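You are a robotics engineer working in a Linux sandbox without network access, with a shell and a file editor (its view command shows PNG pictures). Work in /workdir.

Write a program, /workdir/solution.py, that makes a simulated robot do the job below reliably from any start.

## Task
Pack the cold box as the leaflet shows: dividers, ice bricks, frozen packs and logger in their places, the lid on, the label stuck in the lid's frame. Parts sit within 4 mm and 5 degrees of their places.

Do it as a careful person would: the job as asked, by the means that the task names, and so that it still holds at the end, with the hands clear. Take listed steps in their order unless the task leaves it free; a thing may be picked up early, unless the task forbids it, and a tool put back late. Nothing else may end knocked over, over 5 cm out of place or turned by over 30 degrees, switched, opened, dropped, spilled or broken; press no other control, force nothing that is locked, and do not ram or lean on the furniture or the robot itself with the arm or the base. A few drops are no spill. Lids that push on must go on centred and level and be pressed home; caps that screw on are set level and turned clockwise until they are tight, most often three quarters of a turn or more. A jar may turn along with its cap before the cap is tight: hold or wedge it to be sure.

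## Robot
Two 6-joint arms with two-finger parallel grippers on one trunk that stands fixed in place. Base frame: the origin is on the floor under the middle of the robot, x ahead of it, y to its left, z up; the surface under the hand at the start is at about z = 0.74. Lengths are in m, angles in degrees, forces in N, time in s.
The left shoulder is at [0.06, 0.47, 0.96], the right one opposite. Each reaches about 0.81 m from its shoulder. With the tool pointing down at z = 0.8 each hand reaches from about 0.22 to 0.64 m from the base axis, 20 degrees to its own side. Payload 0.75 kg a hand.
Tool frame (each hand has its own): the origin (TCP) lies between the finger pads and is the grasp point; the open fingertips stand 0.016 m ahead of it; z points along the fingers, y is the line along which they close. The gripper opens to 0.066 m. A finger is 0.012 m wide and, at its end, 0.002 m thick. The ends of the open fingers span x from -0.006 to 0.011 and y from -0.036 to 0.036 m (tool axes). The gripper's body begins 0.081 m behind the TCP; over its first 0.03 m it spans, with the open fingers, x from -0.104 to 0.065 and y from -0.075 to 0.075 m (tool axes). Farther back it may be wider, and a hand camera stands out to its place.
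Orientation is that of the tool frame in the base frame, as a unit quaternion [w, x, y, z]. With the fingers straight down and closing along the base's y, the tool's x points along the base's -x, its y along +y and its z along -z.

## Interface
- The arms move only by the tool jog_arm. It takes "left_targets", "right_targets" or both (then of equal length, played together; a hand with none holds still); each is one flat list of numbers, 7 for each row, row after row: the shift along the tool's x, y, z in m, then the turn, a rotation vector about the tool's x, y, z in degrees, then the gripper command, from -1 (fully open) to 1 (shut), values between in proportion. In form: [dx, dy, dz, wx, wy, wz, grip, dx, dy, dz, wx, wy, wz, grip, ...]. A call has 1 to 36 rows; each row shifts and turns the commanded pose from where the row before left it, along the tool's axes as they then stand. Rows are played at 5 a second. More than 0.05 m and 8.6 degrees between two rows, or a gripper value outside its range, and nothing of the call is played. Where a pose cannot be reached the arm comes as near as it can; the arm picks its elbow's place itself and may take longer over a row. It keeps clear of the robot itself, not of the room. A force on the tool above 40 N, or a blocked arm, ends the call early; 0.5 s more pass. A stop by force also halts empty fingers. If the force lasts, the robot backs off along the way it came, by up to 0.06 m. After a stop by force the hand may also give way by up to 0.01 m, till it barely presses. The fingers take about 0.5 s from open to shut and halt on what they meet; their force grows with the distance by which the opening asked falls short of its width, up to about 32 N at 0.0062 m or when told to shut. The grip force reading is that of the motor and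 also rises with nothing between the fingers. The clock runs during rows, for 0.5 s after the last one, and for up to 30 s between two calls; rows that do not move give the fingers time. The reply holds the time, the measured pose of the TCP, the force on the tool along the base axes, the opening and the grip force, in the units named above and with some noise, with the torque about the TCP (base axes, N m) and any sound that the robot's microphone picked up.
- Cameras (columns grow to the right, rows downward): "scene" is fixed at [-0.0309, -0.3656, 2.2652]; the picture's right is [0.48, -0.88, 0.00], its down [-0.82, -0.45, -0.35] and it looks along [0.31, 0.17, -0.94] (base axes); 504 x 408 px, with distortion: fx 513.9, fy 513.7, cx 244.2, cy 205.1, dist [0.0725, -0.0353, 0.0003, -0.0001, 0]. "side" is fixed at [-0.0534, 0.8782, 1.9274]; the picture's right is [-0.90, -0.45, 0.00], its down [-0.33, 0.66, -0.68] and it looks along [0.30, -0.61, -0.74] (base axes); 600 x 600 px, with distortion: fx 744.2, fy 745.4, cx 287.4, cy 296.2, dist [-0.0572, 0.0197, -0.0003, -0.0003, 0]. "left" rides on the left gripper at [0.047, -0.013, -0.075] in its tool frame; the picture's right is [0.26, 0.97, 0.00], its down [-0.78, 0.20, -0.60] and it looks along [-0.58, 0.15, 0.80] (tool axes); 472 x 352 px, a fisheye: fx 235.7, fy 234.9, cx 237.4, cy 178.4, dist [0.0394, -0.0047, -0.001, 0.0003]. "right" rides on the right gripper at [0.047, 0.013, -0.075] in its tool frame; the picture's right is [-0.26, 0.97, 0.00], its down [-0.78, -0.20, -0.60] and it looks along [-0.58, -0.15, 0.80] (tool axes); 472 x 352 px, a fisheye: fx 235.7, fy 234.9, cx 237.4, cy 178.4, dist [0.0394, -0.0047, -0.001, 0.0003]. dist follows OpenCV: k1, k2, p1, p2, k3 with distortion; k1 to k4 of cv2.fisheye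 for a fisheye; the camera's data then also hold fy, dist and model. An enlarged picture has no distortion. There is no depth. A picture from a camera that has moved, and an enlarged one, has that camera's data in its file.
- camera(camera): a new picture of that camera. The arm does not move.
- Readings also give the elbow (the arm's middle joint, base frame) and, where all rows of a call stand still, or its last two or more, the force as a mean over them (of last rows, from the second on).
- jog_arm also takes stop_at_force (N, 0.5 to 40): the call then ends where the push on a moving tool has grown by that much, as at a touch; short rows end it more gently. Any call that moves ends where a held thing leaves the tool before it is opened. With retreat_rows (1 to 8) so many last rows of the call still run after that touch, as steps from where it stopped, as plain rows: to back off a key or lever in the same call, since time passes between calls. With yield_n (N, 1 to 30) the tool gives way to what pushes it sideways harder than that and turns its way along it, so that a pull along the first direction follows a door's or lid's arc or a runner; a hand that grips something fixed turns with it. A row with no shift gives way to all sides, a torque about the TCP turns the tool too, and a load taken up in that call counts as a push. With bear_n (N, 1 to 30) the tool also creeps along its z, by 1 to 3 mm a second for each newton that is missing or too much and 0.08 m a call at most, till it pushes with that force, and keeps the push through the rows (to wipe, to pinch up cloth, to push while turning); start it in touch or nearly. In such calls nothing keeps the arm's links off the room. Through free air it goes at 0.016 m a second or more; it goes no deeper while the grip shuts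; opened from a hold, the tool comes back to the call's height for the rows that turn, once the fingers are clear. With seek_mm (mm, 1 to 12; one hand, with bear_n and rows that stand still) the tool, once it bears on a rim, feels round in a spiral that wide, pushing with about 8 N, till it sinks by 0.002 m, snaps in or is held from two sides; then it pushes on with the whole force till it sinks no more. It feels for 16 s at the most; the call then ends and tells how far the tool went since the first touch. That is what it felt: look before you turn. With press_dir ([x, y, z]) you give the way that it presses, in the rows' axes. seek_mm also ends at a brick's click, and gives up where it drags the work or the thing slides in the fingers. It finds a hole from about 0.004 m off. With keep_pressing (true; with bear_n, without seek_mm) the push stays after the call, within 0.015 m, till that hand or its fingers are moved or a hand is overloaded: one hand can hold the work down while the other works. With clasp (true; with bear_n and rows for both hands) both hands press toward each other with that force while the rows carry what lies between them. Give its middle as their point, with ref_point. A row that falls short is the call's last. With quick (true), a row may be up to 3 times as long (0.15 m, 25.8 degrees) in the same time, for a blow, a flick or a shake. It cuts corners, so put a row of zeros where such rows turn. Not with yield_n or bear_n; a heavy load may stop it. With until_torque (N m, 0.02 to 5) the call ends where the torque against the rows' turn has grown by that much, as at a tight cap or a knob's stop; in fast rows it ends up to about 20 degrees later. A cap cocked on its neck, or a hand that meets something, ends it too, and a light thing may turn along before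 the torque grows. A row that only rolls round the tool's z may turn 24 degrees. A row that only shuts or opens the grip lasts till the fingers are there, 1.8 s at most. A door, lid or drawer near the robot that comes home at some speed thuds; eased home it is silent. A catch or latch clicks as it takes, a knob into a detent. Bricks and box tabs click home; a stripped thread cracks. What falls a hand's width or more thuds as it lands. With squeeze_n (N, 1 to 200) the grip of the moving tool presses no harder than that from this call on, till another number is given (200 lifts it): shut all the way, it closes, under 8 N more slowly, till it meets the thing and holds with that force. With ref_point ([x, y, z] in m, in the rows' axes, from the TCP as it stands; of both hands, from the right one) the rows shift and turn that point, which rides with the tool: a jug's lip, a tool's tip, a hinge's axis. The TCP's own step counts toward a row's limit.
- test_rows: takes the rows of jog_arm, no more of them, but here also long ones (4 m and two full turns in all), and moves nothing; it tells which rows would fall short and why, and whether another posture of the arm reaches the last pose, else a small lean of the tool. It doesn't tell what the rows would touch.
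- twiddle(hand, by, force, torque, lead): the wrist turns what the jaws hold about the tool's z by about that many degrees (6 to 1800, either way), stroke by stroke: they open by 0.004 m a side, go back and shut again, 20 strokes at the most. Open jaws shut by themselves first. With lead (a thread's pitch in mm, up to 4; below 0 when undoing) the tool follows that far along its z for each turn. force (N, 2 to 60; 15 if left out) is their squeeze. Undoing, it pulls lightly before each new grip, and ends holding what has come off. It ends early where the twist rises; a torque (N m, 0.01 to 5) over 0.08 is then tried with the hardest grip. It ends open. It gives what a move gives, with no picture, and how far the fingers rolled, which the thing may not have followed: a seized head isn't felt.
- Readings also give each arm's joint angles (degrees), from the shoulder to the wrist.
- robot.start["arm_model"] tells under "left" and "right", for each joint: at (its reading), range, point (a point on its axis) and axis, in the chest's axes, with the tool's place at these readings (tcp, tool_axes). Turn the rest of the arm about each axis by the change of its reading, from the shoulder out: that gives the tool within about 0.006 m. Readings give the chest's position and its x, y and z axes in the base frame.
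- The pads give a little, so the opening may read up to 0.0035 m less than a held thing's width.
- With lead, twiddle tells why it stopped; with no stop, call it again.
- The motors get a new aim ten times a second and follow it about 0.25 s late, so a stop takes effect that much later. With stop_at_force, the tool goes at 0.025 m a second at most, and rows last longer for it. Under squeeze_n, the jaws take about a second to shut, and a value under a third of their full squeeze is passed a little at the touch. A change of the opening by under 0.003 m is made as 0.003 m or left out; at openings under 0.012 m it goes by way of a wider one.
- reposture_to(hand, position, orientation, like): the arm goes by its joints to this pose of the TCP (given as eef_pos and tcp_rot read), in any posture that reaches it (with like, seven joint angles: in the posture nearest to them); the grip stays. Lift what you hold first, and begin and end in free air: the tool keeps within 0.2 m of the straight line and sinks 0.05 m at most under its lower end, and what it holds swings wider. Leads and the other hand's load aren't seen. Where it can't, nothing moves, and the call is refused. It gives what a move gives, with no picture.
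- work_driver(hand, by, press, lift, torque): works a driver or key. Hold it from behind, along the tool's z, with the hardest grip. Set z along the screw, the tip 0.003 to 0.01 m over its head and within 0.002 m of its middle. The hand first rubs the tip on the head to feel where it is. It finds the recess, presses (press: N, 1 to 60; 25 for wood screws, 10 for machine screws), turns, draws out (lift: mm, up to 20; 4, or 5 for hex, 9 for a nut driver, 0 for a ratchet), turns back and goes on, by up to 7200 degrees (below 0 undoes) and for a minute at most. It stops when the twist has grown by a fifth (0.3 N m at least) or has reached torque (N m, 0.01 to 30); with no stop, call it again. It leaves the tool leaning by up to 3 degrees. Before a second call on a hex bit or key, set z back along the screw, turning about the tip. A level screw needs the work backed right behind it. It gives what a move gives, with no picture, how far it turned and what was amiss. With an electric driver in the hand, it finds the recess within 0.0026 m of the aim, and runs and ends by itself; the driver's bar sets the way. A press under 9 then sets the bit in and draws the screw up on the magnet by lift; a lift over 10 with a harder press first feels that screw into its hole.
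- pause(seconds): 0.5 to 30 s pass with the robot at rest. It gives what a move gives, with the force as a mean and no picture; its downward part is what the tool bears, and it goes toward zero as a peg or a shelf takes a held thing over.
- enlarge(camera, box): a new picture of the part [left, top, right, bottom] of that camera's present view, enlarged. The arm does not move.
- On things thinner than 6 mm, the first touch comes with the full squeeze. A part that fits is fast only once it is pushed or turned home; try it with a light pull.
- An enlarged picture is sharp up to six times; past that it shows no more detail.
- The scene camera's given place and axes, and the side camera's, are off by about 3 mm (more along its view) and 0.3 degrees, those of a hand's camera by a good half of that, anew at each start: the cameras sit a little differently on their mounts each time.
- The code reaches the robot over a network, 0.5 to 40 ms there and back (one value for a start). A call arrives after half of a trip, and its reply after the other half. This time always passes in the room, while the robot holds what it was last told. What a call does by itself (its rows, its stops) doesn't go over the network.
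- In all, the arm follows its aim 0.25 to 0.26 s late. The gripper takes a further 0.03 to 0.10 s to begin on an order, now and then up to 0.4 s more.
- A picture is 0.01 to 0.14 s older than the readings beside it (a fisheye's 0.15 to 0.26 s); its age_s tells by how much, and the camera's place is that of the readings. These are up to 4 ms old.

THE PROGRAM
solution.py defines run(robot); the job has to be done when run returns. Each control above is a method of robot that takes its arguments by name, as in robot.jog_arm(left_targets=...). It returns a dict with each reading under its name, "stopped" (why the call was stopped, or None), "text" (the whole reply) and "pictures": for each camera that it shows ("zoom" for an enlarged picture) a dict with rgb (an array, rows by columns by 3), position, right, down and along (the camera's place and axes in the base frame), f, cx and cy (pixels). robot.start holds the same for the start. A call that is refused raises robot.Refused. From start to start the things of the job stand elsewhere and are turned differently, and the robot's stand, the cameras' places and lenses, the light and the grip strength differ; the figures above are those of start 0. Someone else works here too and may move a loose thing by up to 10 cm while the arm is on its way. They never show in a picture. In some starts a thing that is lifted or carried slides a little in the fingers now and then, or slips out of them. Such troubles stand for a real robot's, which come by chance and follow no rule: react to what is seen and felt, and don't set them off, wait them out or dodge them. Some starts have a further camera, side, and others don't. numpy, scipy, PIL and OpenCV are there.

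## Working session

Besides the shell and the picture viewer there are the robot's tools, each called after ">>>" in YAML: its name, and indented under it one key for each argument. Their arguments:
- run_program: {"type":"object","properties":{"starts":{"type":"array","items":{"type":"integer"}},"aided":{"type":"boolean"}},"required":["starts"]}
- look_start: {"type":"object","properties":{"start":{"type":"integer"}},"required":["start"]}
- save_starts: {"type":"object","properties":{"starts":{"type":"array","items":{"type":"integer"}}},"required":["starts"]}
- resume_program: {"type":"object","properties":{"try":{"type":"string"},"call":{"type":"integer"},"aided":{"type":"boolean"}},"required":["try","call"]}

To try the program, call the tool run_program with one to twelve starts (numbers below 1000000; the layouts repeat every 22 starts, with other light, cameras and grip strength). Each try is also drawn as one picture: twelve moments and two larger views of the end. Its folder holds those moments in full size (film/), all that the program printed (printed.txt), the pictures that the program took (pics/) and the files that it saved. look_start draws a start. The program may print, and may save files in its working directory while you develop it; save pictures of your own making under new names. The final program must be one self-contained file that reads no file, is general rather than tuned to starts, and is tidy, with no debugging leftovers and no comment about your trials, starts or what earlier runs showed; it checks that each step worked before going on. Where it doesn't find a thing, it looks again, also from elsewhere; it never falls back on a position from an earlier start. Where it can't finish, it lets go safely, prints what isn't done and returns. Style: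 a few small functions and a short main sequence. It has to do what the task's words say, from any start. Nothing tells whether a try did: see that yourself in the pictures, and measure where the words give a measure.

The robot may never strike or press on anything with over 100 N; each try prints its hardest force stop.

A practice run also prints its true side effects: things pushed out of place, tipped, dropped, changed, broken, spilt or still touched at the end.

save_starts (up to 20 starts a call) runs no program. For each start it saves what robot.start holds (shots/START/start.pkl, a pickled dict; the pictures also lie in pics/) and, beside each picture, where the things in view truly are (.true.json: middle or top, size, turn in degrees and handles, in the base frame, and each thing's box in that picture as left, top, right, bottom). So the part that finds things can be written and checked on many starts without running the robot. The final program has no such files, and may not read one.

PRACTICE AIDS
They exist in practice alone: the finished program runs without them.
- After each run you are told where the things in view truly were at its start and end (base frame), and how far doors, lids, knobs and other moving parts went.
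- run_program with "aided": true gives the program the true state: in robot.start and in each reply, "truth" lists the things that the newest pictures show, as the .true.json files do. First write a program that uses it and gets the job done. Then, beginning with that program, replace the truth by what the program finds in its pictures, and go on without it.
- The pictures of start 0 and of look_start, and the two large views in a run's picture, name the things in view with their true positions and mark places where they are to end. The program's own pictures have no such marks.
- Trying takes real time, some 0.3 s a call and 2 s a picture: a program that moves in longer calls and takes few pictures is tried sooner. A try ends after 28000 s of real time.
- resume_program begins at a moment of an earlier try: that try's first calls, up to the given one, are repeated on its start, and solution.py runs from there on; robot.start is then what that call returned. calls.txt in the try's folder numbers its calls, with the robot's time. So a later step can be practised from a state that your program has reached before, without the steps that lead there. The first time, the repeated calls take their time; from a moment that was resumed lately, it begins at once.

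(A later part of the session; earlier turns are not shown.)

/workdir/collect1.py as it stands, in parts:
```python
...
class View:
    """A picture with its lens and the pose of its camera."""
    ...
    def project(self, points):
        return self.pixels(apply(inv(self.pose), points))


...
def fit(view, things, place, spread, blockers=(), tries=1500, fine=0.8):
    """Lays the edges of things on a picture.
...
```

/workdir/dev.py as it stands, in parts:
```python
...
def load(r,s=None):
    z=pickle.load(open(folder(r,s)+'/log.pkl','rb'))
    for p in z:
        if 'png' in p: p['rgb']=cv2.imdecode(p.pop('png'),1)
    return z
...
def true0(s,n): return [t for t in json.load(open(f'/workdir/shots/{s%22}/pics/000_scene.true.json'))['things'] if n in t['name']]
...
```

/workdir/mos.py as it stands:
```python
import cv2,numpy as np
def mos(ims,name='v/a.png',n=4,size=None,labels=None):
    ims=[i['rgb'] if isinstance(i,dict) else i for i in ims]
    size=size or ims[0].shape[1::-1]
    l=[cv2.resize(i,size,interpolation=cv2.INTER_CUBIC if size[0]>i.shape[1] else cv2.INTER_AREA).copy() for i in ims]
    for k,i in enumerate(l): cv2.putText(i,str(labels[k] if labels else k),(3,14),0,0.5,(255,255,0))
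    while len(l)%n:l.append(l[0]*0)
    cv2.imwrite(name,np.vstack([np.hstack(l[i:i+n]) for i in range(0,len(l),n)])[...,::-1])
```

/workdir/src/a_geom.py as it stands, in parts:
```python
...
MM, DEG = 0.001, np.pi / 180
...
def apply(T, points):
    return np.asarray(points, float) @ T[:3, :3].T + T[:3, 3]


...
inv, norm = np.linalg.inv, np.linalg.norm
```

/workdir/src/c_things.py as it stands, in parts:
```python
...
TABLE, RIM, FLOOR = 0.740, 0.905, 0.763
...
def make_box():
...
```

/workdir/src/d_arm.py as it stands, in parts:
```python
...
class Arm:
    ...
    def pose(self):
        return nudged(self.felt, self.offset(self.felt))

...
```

View /workdir/v/a.png

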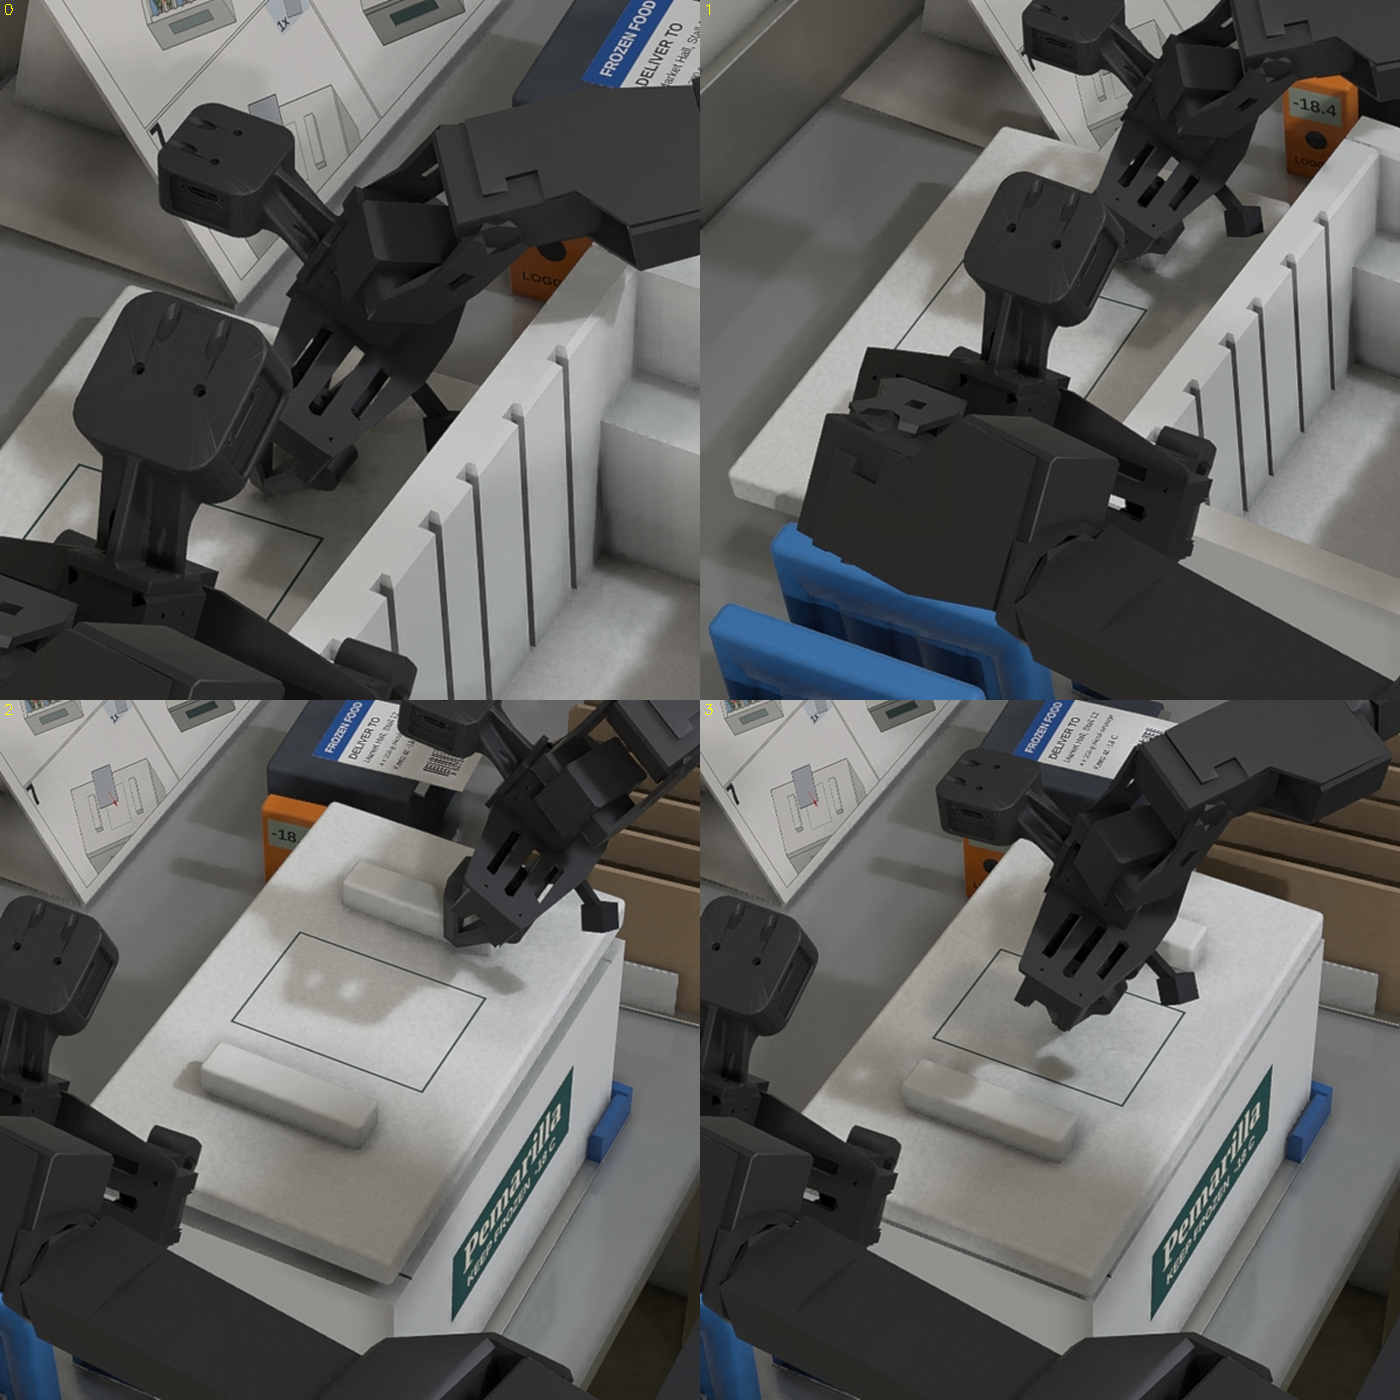

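```bash
cd /workdir && python -c "
from dev import *
z=load(10,3);print([(i,p['cam'],p['tag']) for i,p in enumerate(z)])
ims=[]
for s in (0,2,3,4,5,6,7,9):
    z=load(10,s); ims+=[p for p in z if p['tag']=='pack' and p['cam']=='scene'][:1]
mos(ims,n=4,size=(504,408))
z=load(13,3);print([(i,p['cam'],p['tag']) for i,p in enumerate(z) if 'pack' in p['tag']])
ims=[]
for r,s in ((13,3),(13,9),(11,0)):
    z=load(r,s); ims+=[p for p in z if 'pack' in p['tag']][:3]
mos(ims,'v/b.png',n=3,size=(660,492))
"
```

```text
[(0, 'scene', 'mid'), (1, 'scene', 'lft'), (2, 'scene', 'rgt'), (3, 'scene', 'box'), (4, 'scene', 'divider'), (5, 'scene', 'brick'), (6, 'scene', 'pack'), (7, 'scene', 'logger'), (8, 'scene', 'lid'), (9, 'scene', 'label'), (10, 'left', 'cal'), (11, 'left', 'fing'), (12, 'left', 'fing'), (13, 'left', 'cal'), (14, 'left', 'cal'), (15, 'left', 'pack'), (16, 'left', 'pack'), (17, 'left', 'brick'), (18, 'left', 'brick'), (19, 'right', 'cal'), (20, 'right', 'fing'), (21, 'right', 'fing'), (22, 'right', 'cal'), (23, 'right', 'cal'), (24, 'right', 'divider'), (25, 'right', 'divider'), (26, 'right', 'logger')]
[(42, 'left', 'pack -0.016'), (43, 'left', 'pack -0.016'), (44, 'right', 'pack -0.016'), (45, 'left', 'pack -0.016'), (46, 'right', 'pack -0.016'), (47, 'left', 'pack -0.016'), (48, 'right', 'pack -0.016'), (49, 'right', 'pack -0.016'), (50, 'right', 'pack -0.016')]
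```

View /workdir/v/a.png

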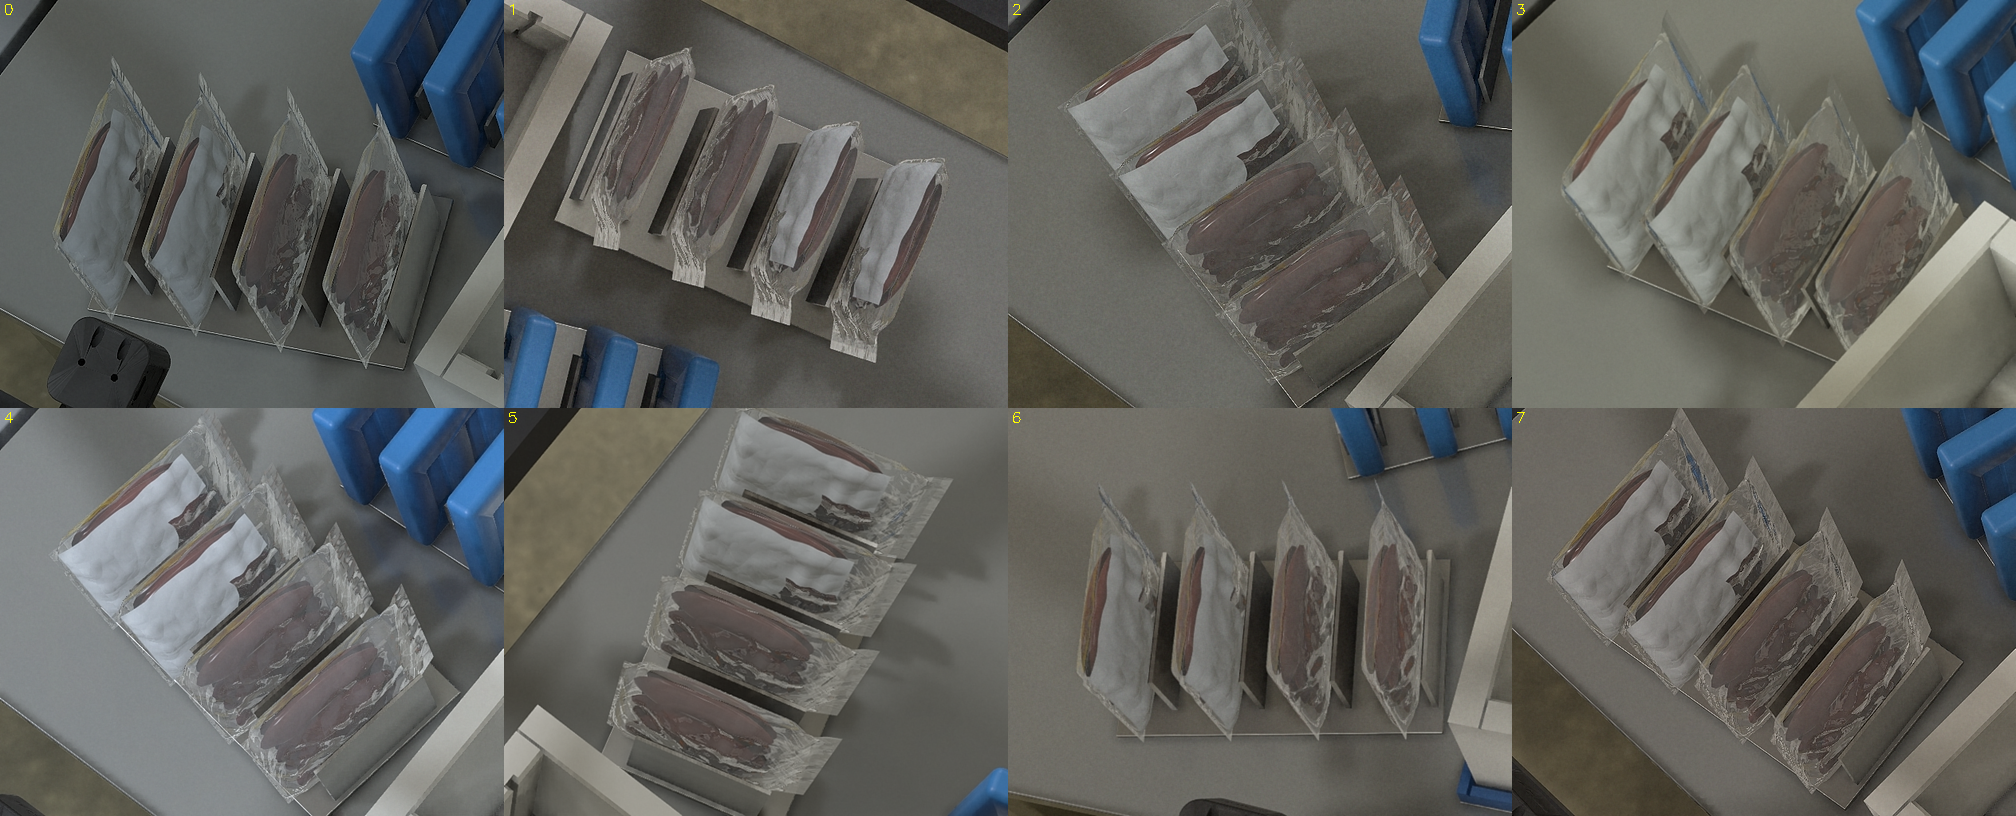

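View /workdir/v/b.png

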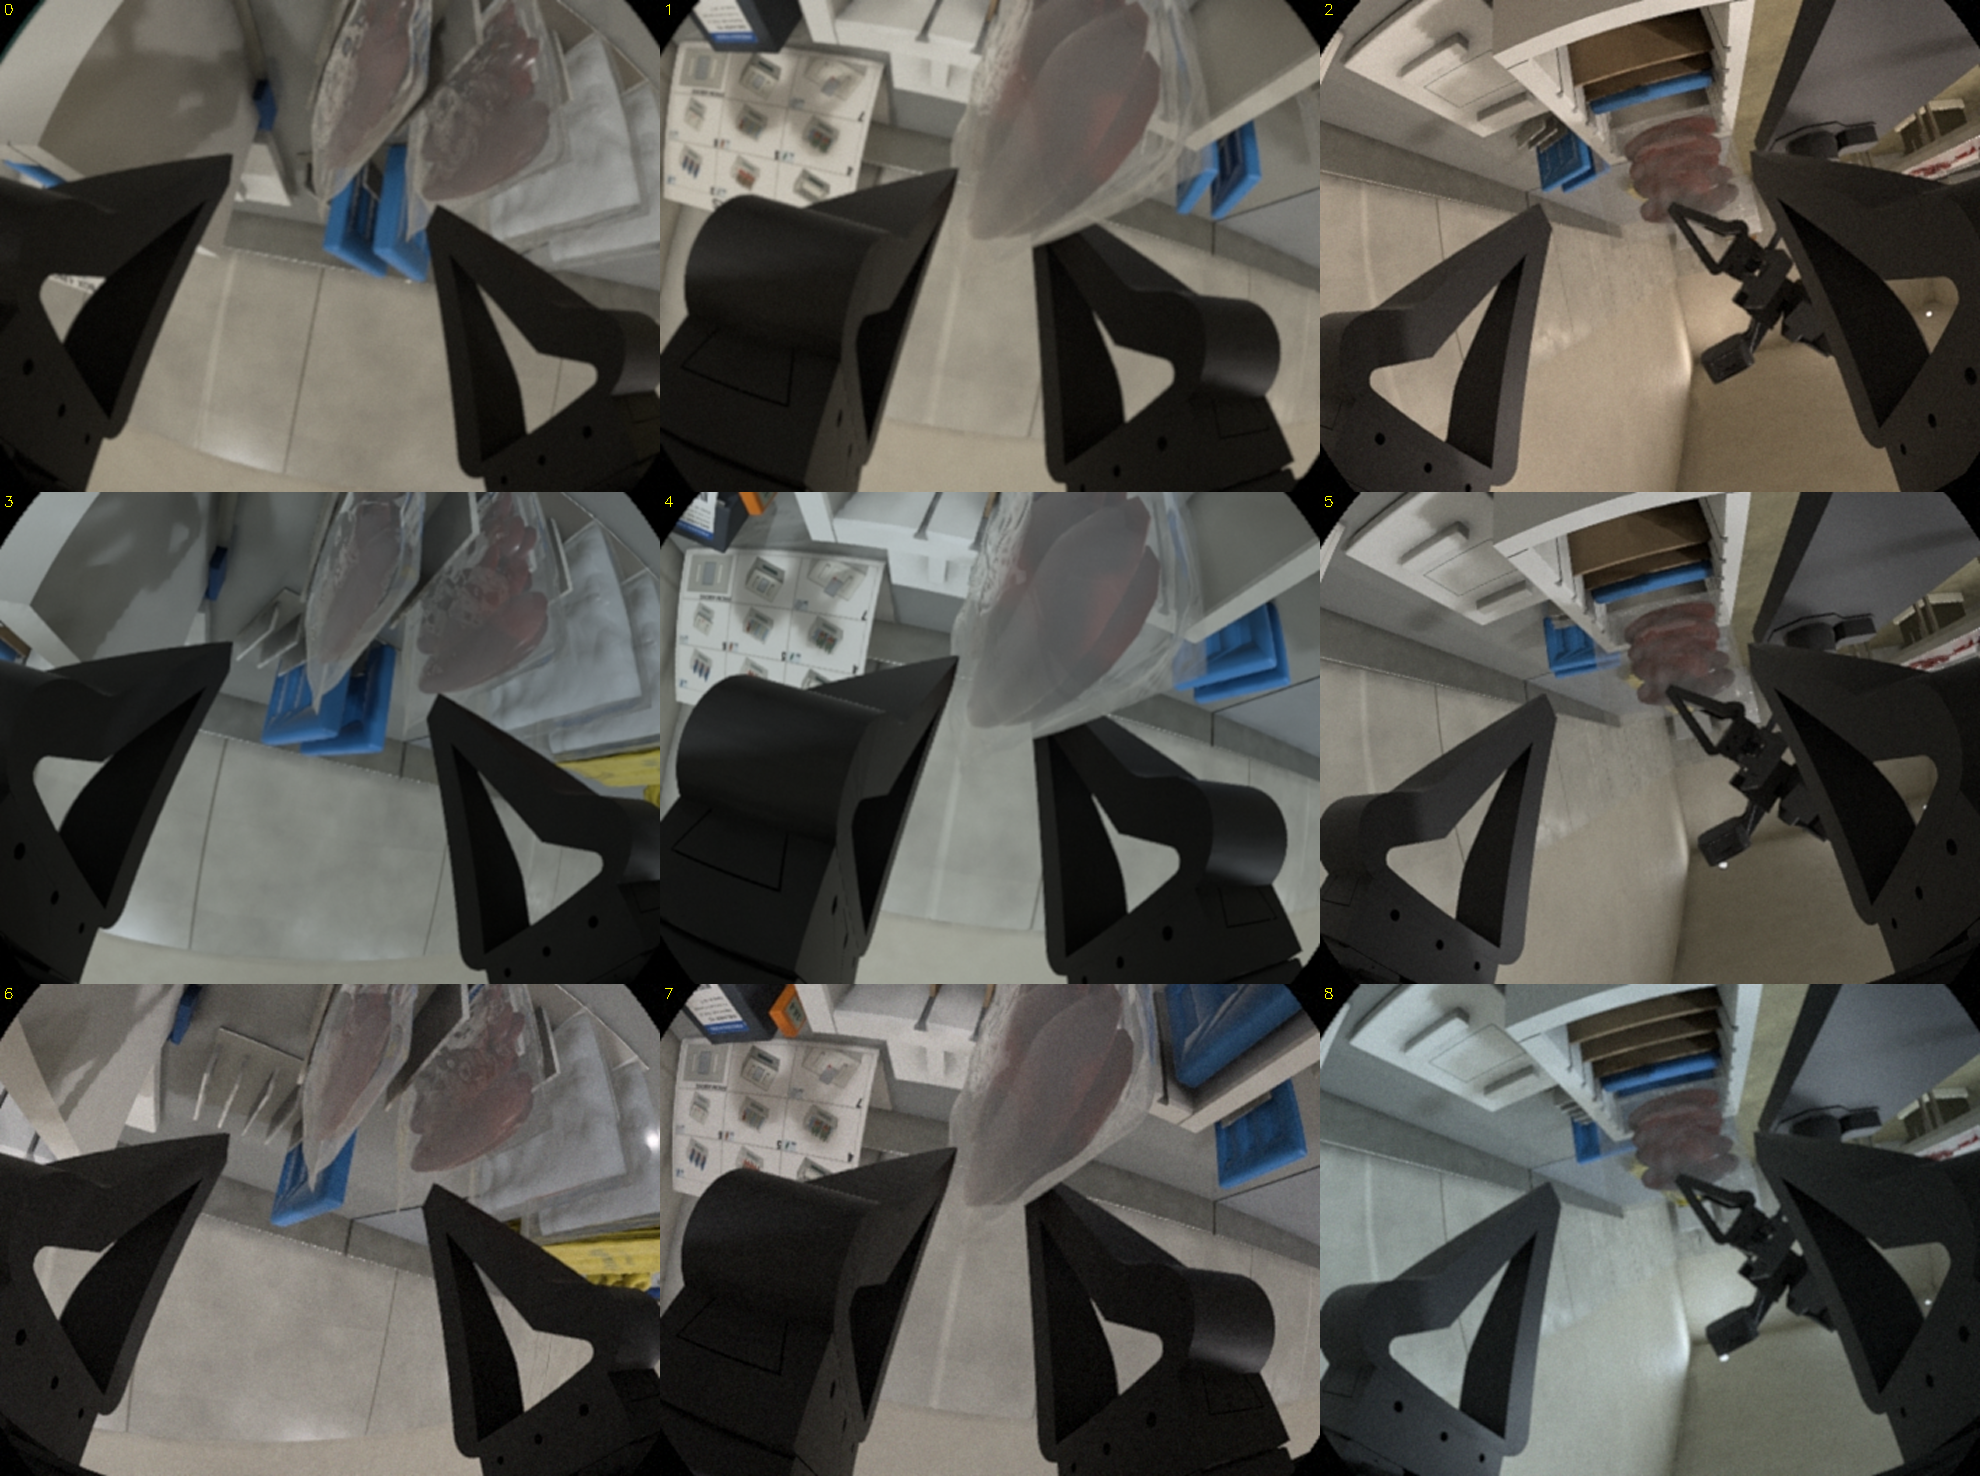

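```bash
cd /workdir && cat > pk.py <<'E'
from dev import *
def rect(v,T,plane,off,k=4,rx=(-90,90),ry=(-140,12)):
    if plane=='z': ry=(-30,30)
    a=np.arange(rx[0],rx[1],1/k);b=np.arange(ry[1],ry[0],-1/k)
    A,Bb=np.meshgrid(a,b);O=np.full_like(A,off)
    P=np.stack([A,O,Bb] if plane=='y' else [A,Bb,O],-1)*MM
    px=v.project(apply(T,P)).astype(np.float32)
    im=cv2.remap(v.data['rgb'],px[...,0],px[...,1],cv2.INTER_CUBIC).astype(float)
    im=np.clip(im*200/np.percentile(im,98),0,255).astype(np.uint8)
    for x in range(-80,90,20):
        for y in range(-140,40,20): cv2.circle(im,(int((x-rx[0])*k),int((ry[1]-y)*k)),2 if x and y else 3,(0,255,0) if x and y else (255,255,0),-1)
    return im
if __name__=='__main__':
    ims=[]
    for r,s in ((11,0),(11,9),(13,3),(13,9)):
        z=load(r,s)
        for tag in ('pack -0.016','pack 0.056'):
            ps=[p for p in z if p['tag']==tag and p['cam']=='right']
            if not ps: continue
            p=ps[0];v=View(p);v.pose=p['pose'];T=max([t for n,t in p['things'] if n=='pack'],key=lambda t:t[2,3])
            ims.append(rect(v,T,'y',0 if '-' in tag else -14,3.5))
    mos(ims,n=3)
E
python pk.py
```

```text
(no output)
```

View /workdir/v/a.png

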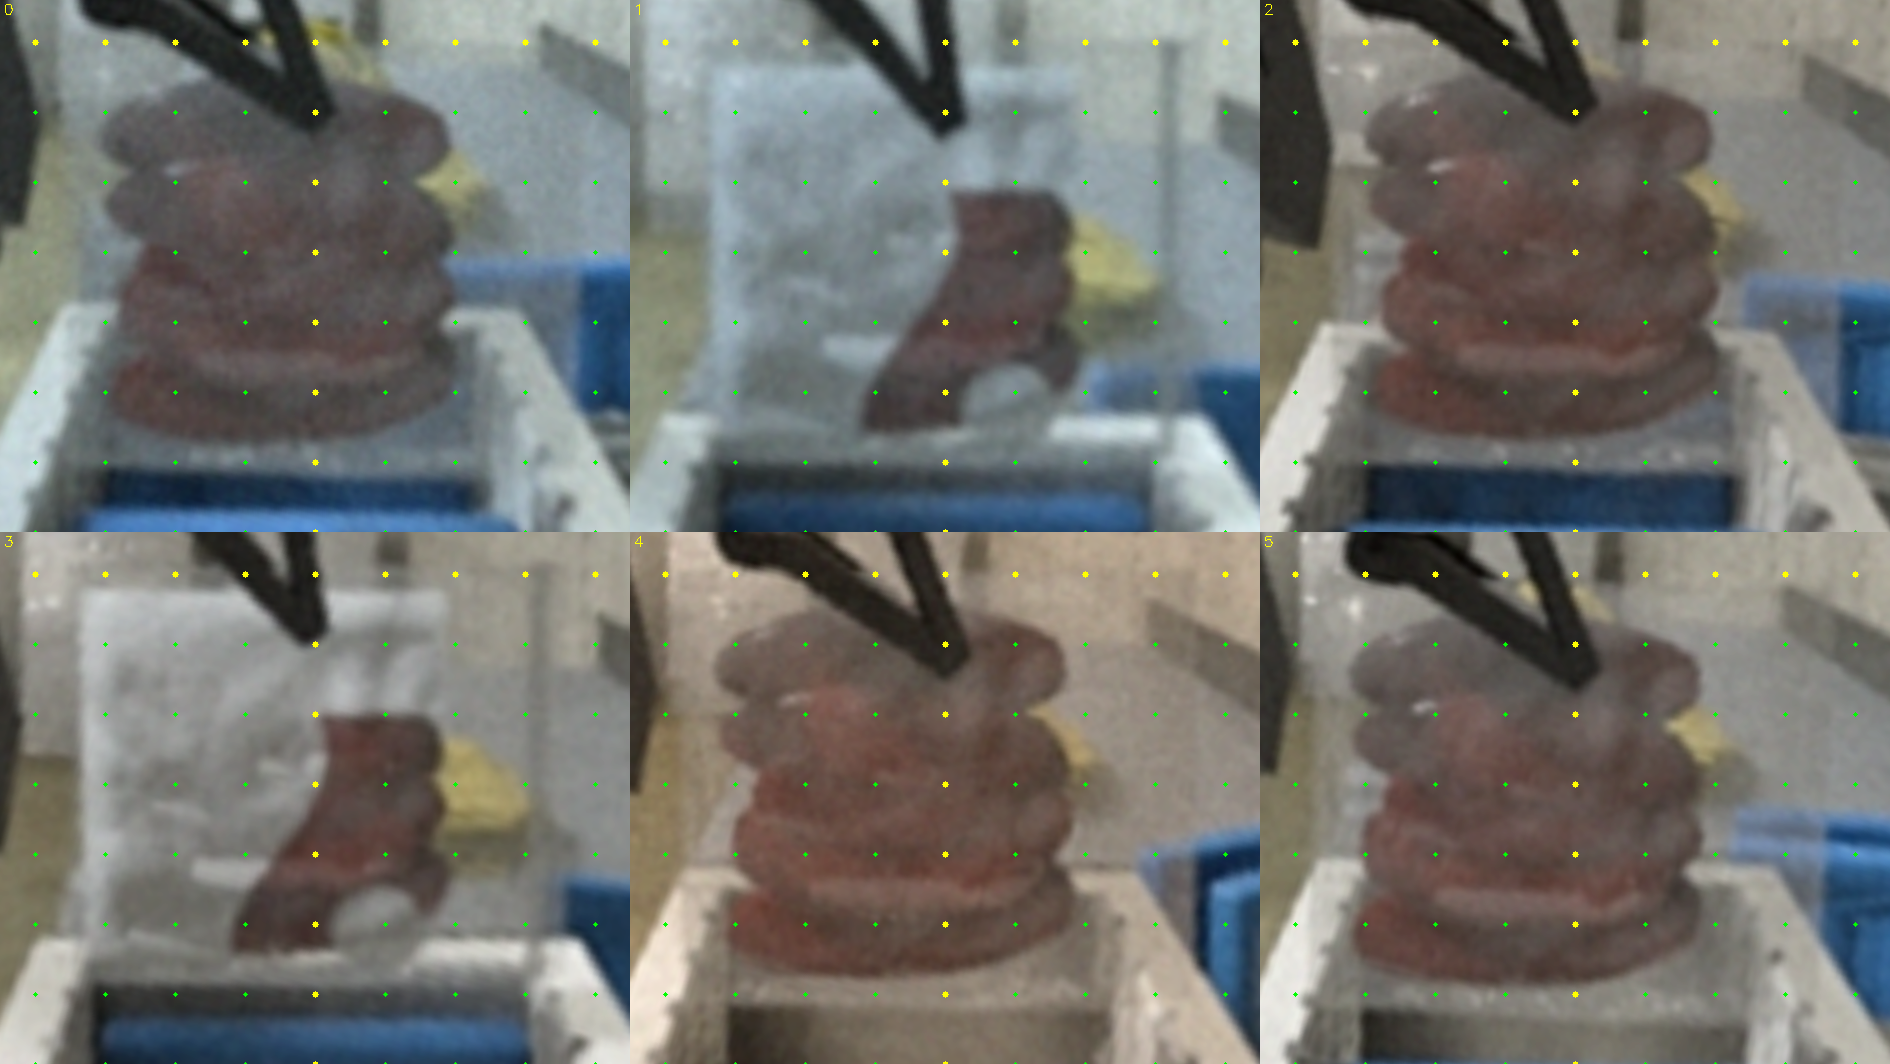

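```bash
cd /workdir && cat ba.py | head -60; cat t2.py; cat > pk2.py <<'E'
from pk import *
ims=[];im2=[]
for s in (0,2,3,4,5,6,7,9):
    z=load(10,s);box=make_box();v=View([p for p in z if p['tag']=='box'][0])
    def pl(u): box.pose=pose(0.411+u[0],-0.014+u[1],RIM,rz=u[2])
    fit(v,[box],pl,[5*MM,5*MM,1*DEG],(),300,1.0)
    v=View([p for p in z if p['tag']=='pack'][0])
    for k,q in enumerate(true0(s,'pack')):
        T=box.pose@inv(pose(0.411,-0.014,RIM))@pose(*q['centre'][:2],0.872,rz=(q['yaw']+90)*DEG)
        if k in(1,3):
            ims.append(rect(v,T,'z',0,2.7)); im2.append(rect(v,T,'y',0,2.7))
            if k==3: e=apply(inv(T),v.pose[:3,3]);print(s,e[:2]/e[2])
mos(ims,n=4);mos([im2[i] for i in (0,1,4,5,8,9,10,11)],'v/b.png',n=4)
E
python pk2.py
```

```text
from dev import *
from scipy.spatial import cKDTree
def ba(make,g,views,prior,iters=4,reach=4):
    """views: list of (View, thing pose, spread6)"""
    names=list(g);x=np.array([g[k] for k in names],float);x0=x.copy();n=len(x)
    pr=np.array([prior.get(k,3.) for k in names])
    mv=[np.zeros(6) for _ in views];P0=[v.pose.copy() for v,_,_ in views]
    for it in range(iters):
        mk=lambda x:make(**{k:v*MM for k,v in zip(names,x)})
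        th=mk(x);dE=[(mk(x+1e-4*e).edges[:,:3]-th.edges[:,:3])/1e-4 for e in np.eye(n)]
        tree=cKDTree(th.edges[:,:9]*np.r_[1,1,1,[.01]*6]);A=np.diag(1/pr**2);b=-(x-x0)/pr**2;back=[];rs=[]
        for (v,T,sp),m,p0 in zip(views,mv,P0):
            th.pose=T;v.pose=nudged(p0,m*U);e=th.outline(v,[th]+getattr(v,'block',[]));i=tree.query(e[:,:9]*np.r_[1,1,1,[.01]*6])[1]
            pr_=lambda P:v.project(apply(T,P))
            p=pr_(e[:,:3]);t=pr_(e[:,:3]+e[:,3:6]*1e-4)-p;w=pr_(e[:,:3]+e[:,6:9]*1e-4)-p
            nn=t[:,::-1]*[1,-1]/norm(t,axis=1)[:,None];nn*=np.sign((nn*w).sum(1))[:,None]
            o,s=edge_hits(v,p,nn,e[:,9:13],reach);wd=reach/3 if it<iters-2 else 0.8
            sc=s*np.exp(-.5*(o/wd)**2);k=sc.argmax(1);r=o[np.arange(len(o)),k];wt=sc.max(1)/(sc.max(1)+.3)*2
            Jg=np.array([((pr_(e[:,:3]+d[i]*.01)-p)*nn).sum(1)/.01 for d in dE]).T
            Jc=[]
            for d in np.eye(6): v.pose=nudged(p0,(m+.01*d)*U);Jc.append(((pr_(e[:,:3])-p)*nn).sum(1)/.01)
            v.pose=nudged(p0,m*U);Jc=np.array(Jc).T;C=inv(Jc.T*wt@Jc+np.diag(1/np.array(sp)**2.));Bm=Jg.T*wt@Jc;bc=Jc.T*wt@r-m/np.array(sp)**2
            A+=Jg.T*wt@Jg-Bm@C@Bm.T;b+=Jg.T*wt@r-Bm@C@bc;back.append((C,Bm,bc));rs.append(r[wt>.8]);v.marks=[(p,wt>.8)]
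        dx=np.linalg.solve(A,b);x+=dx
        for m,(C,Bm,bc) in zip(mv,back): m+=C@(bc-Bm.T@dx)
    print('rms',np.concatenate(rs).std(),' '.join(f'{k}={v:.1f}({s:.1f})' for k,v,s in zip(names,x,np.sqrt(np.diag(inv(A))))))
    return dict(zip(names,x)),mv
def fingers(v,p):
    out=[]
    for s in(1,-1):
        f=make_finger(s);f.pose=v.pose@inv(View(p).pose)@p['felt']@pose(y=s*p['op']/2);out.append(f)
    return out
from dev import *
K=dict(box=(make_box,1,0,RIM,'mid',(0.52,0),0.2,12),divider=(make_divider,6,0.04,0.854,'rgt',(0.48,-0.34),0.2,45),brick=(make_brick,3,0.058,0.866,'lft',(0.5,0.32),0.2,45),
 logger=(make_logger,1,0,0.825,'rgt',(0.5,-0.3),0.2,45),lid=(make_lid,1,0,0.768,'mid',(0.52,0),0.2,12),label=(make_label,1,0,0.815,'rgt',(0.48,-0.34),0.2,45))
ims=[];W={}
for s in (0,2,3,4,5,6,7,9):
    z={p['tag']:p for p in load(10,s) if p['cam']=='scene'};W[s]={}
    for n,(mk,c,pitch,top,tag,mid,span,tr) in K.items():
        th=[mk() for _ in range(c)]
        def arr(T):
            for i,t in enumerate(th): t.pose=T@pose(y=pitch*(i-(c-1)/2))
        t0=time.time()
        T=search(View(z[tag]),th,arr,np.array([*mid,top]),span,np.arange(-tr,tr+.1,3)*DEG,cell=3*MM);t1=time.time()
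        v=View(z[n]);u,C,sc=fit(v,th,lambda u:arr(T@pose(u[0],u[1],rz=u[2])),[3*MM,3*MM,2*DEG],tries=300,fine=1.0)
        T=T@pose(u[0],u[1],rz=u[2]);W[s][n]=T
        tt=true0(s,n if n!='box' else 'xx')
        e=np.r_[T[:2,3]*1000,heading(T)/DEG]-(np.r_[np.mean([t['centre'][:2] for t in tt],0)*1000,tt[0]['yaw']+90] if tt else [413,-15,0])
        print(s,n,e.round(1),np.array(sc)[:,0],len(tt),round(t1-t0,1))
        if s in(3,6): ims.append(draw(v,1))
pickle.dump(W,open('W.pkl','wb'))
mos(ims,n=4,size=(470,380))
0 [-0.44 -0.3 ]
2 [ 0.07 -0.14]
3 [-0.09 -0.55]
4 [-0.45 -0.47]
5 [-0.15 -0.44]
6 [-0.04 -0.37]
7 [-0.44 -0.18]
9 [-0.2  -0.39]
```

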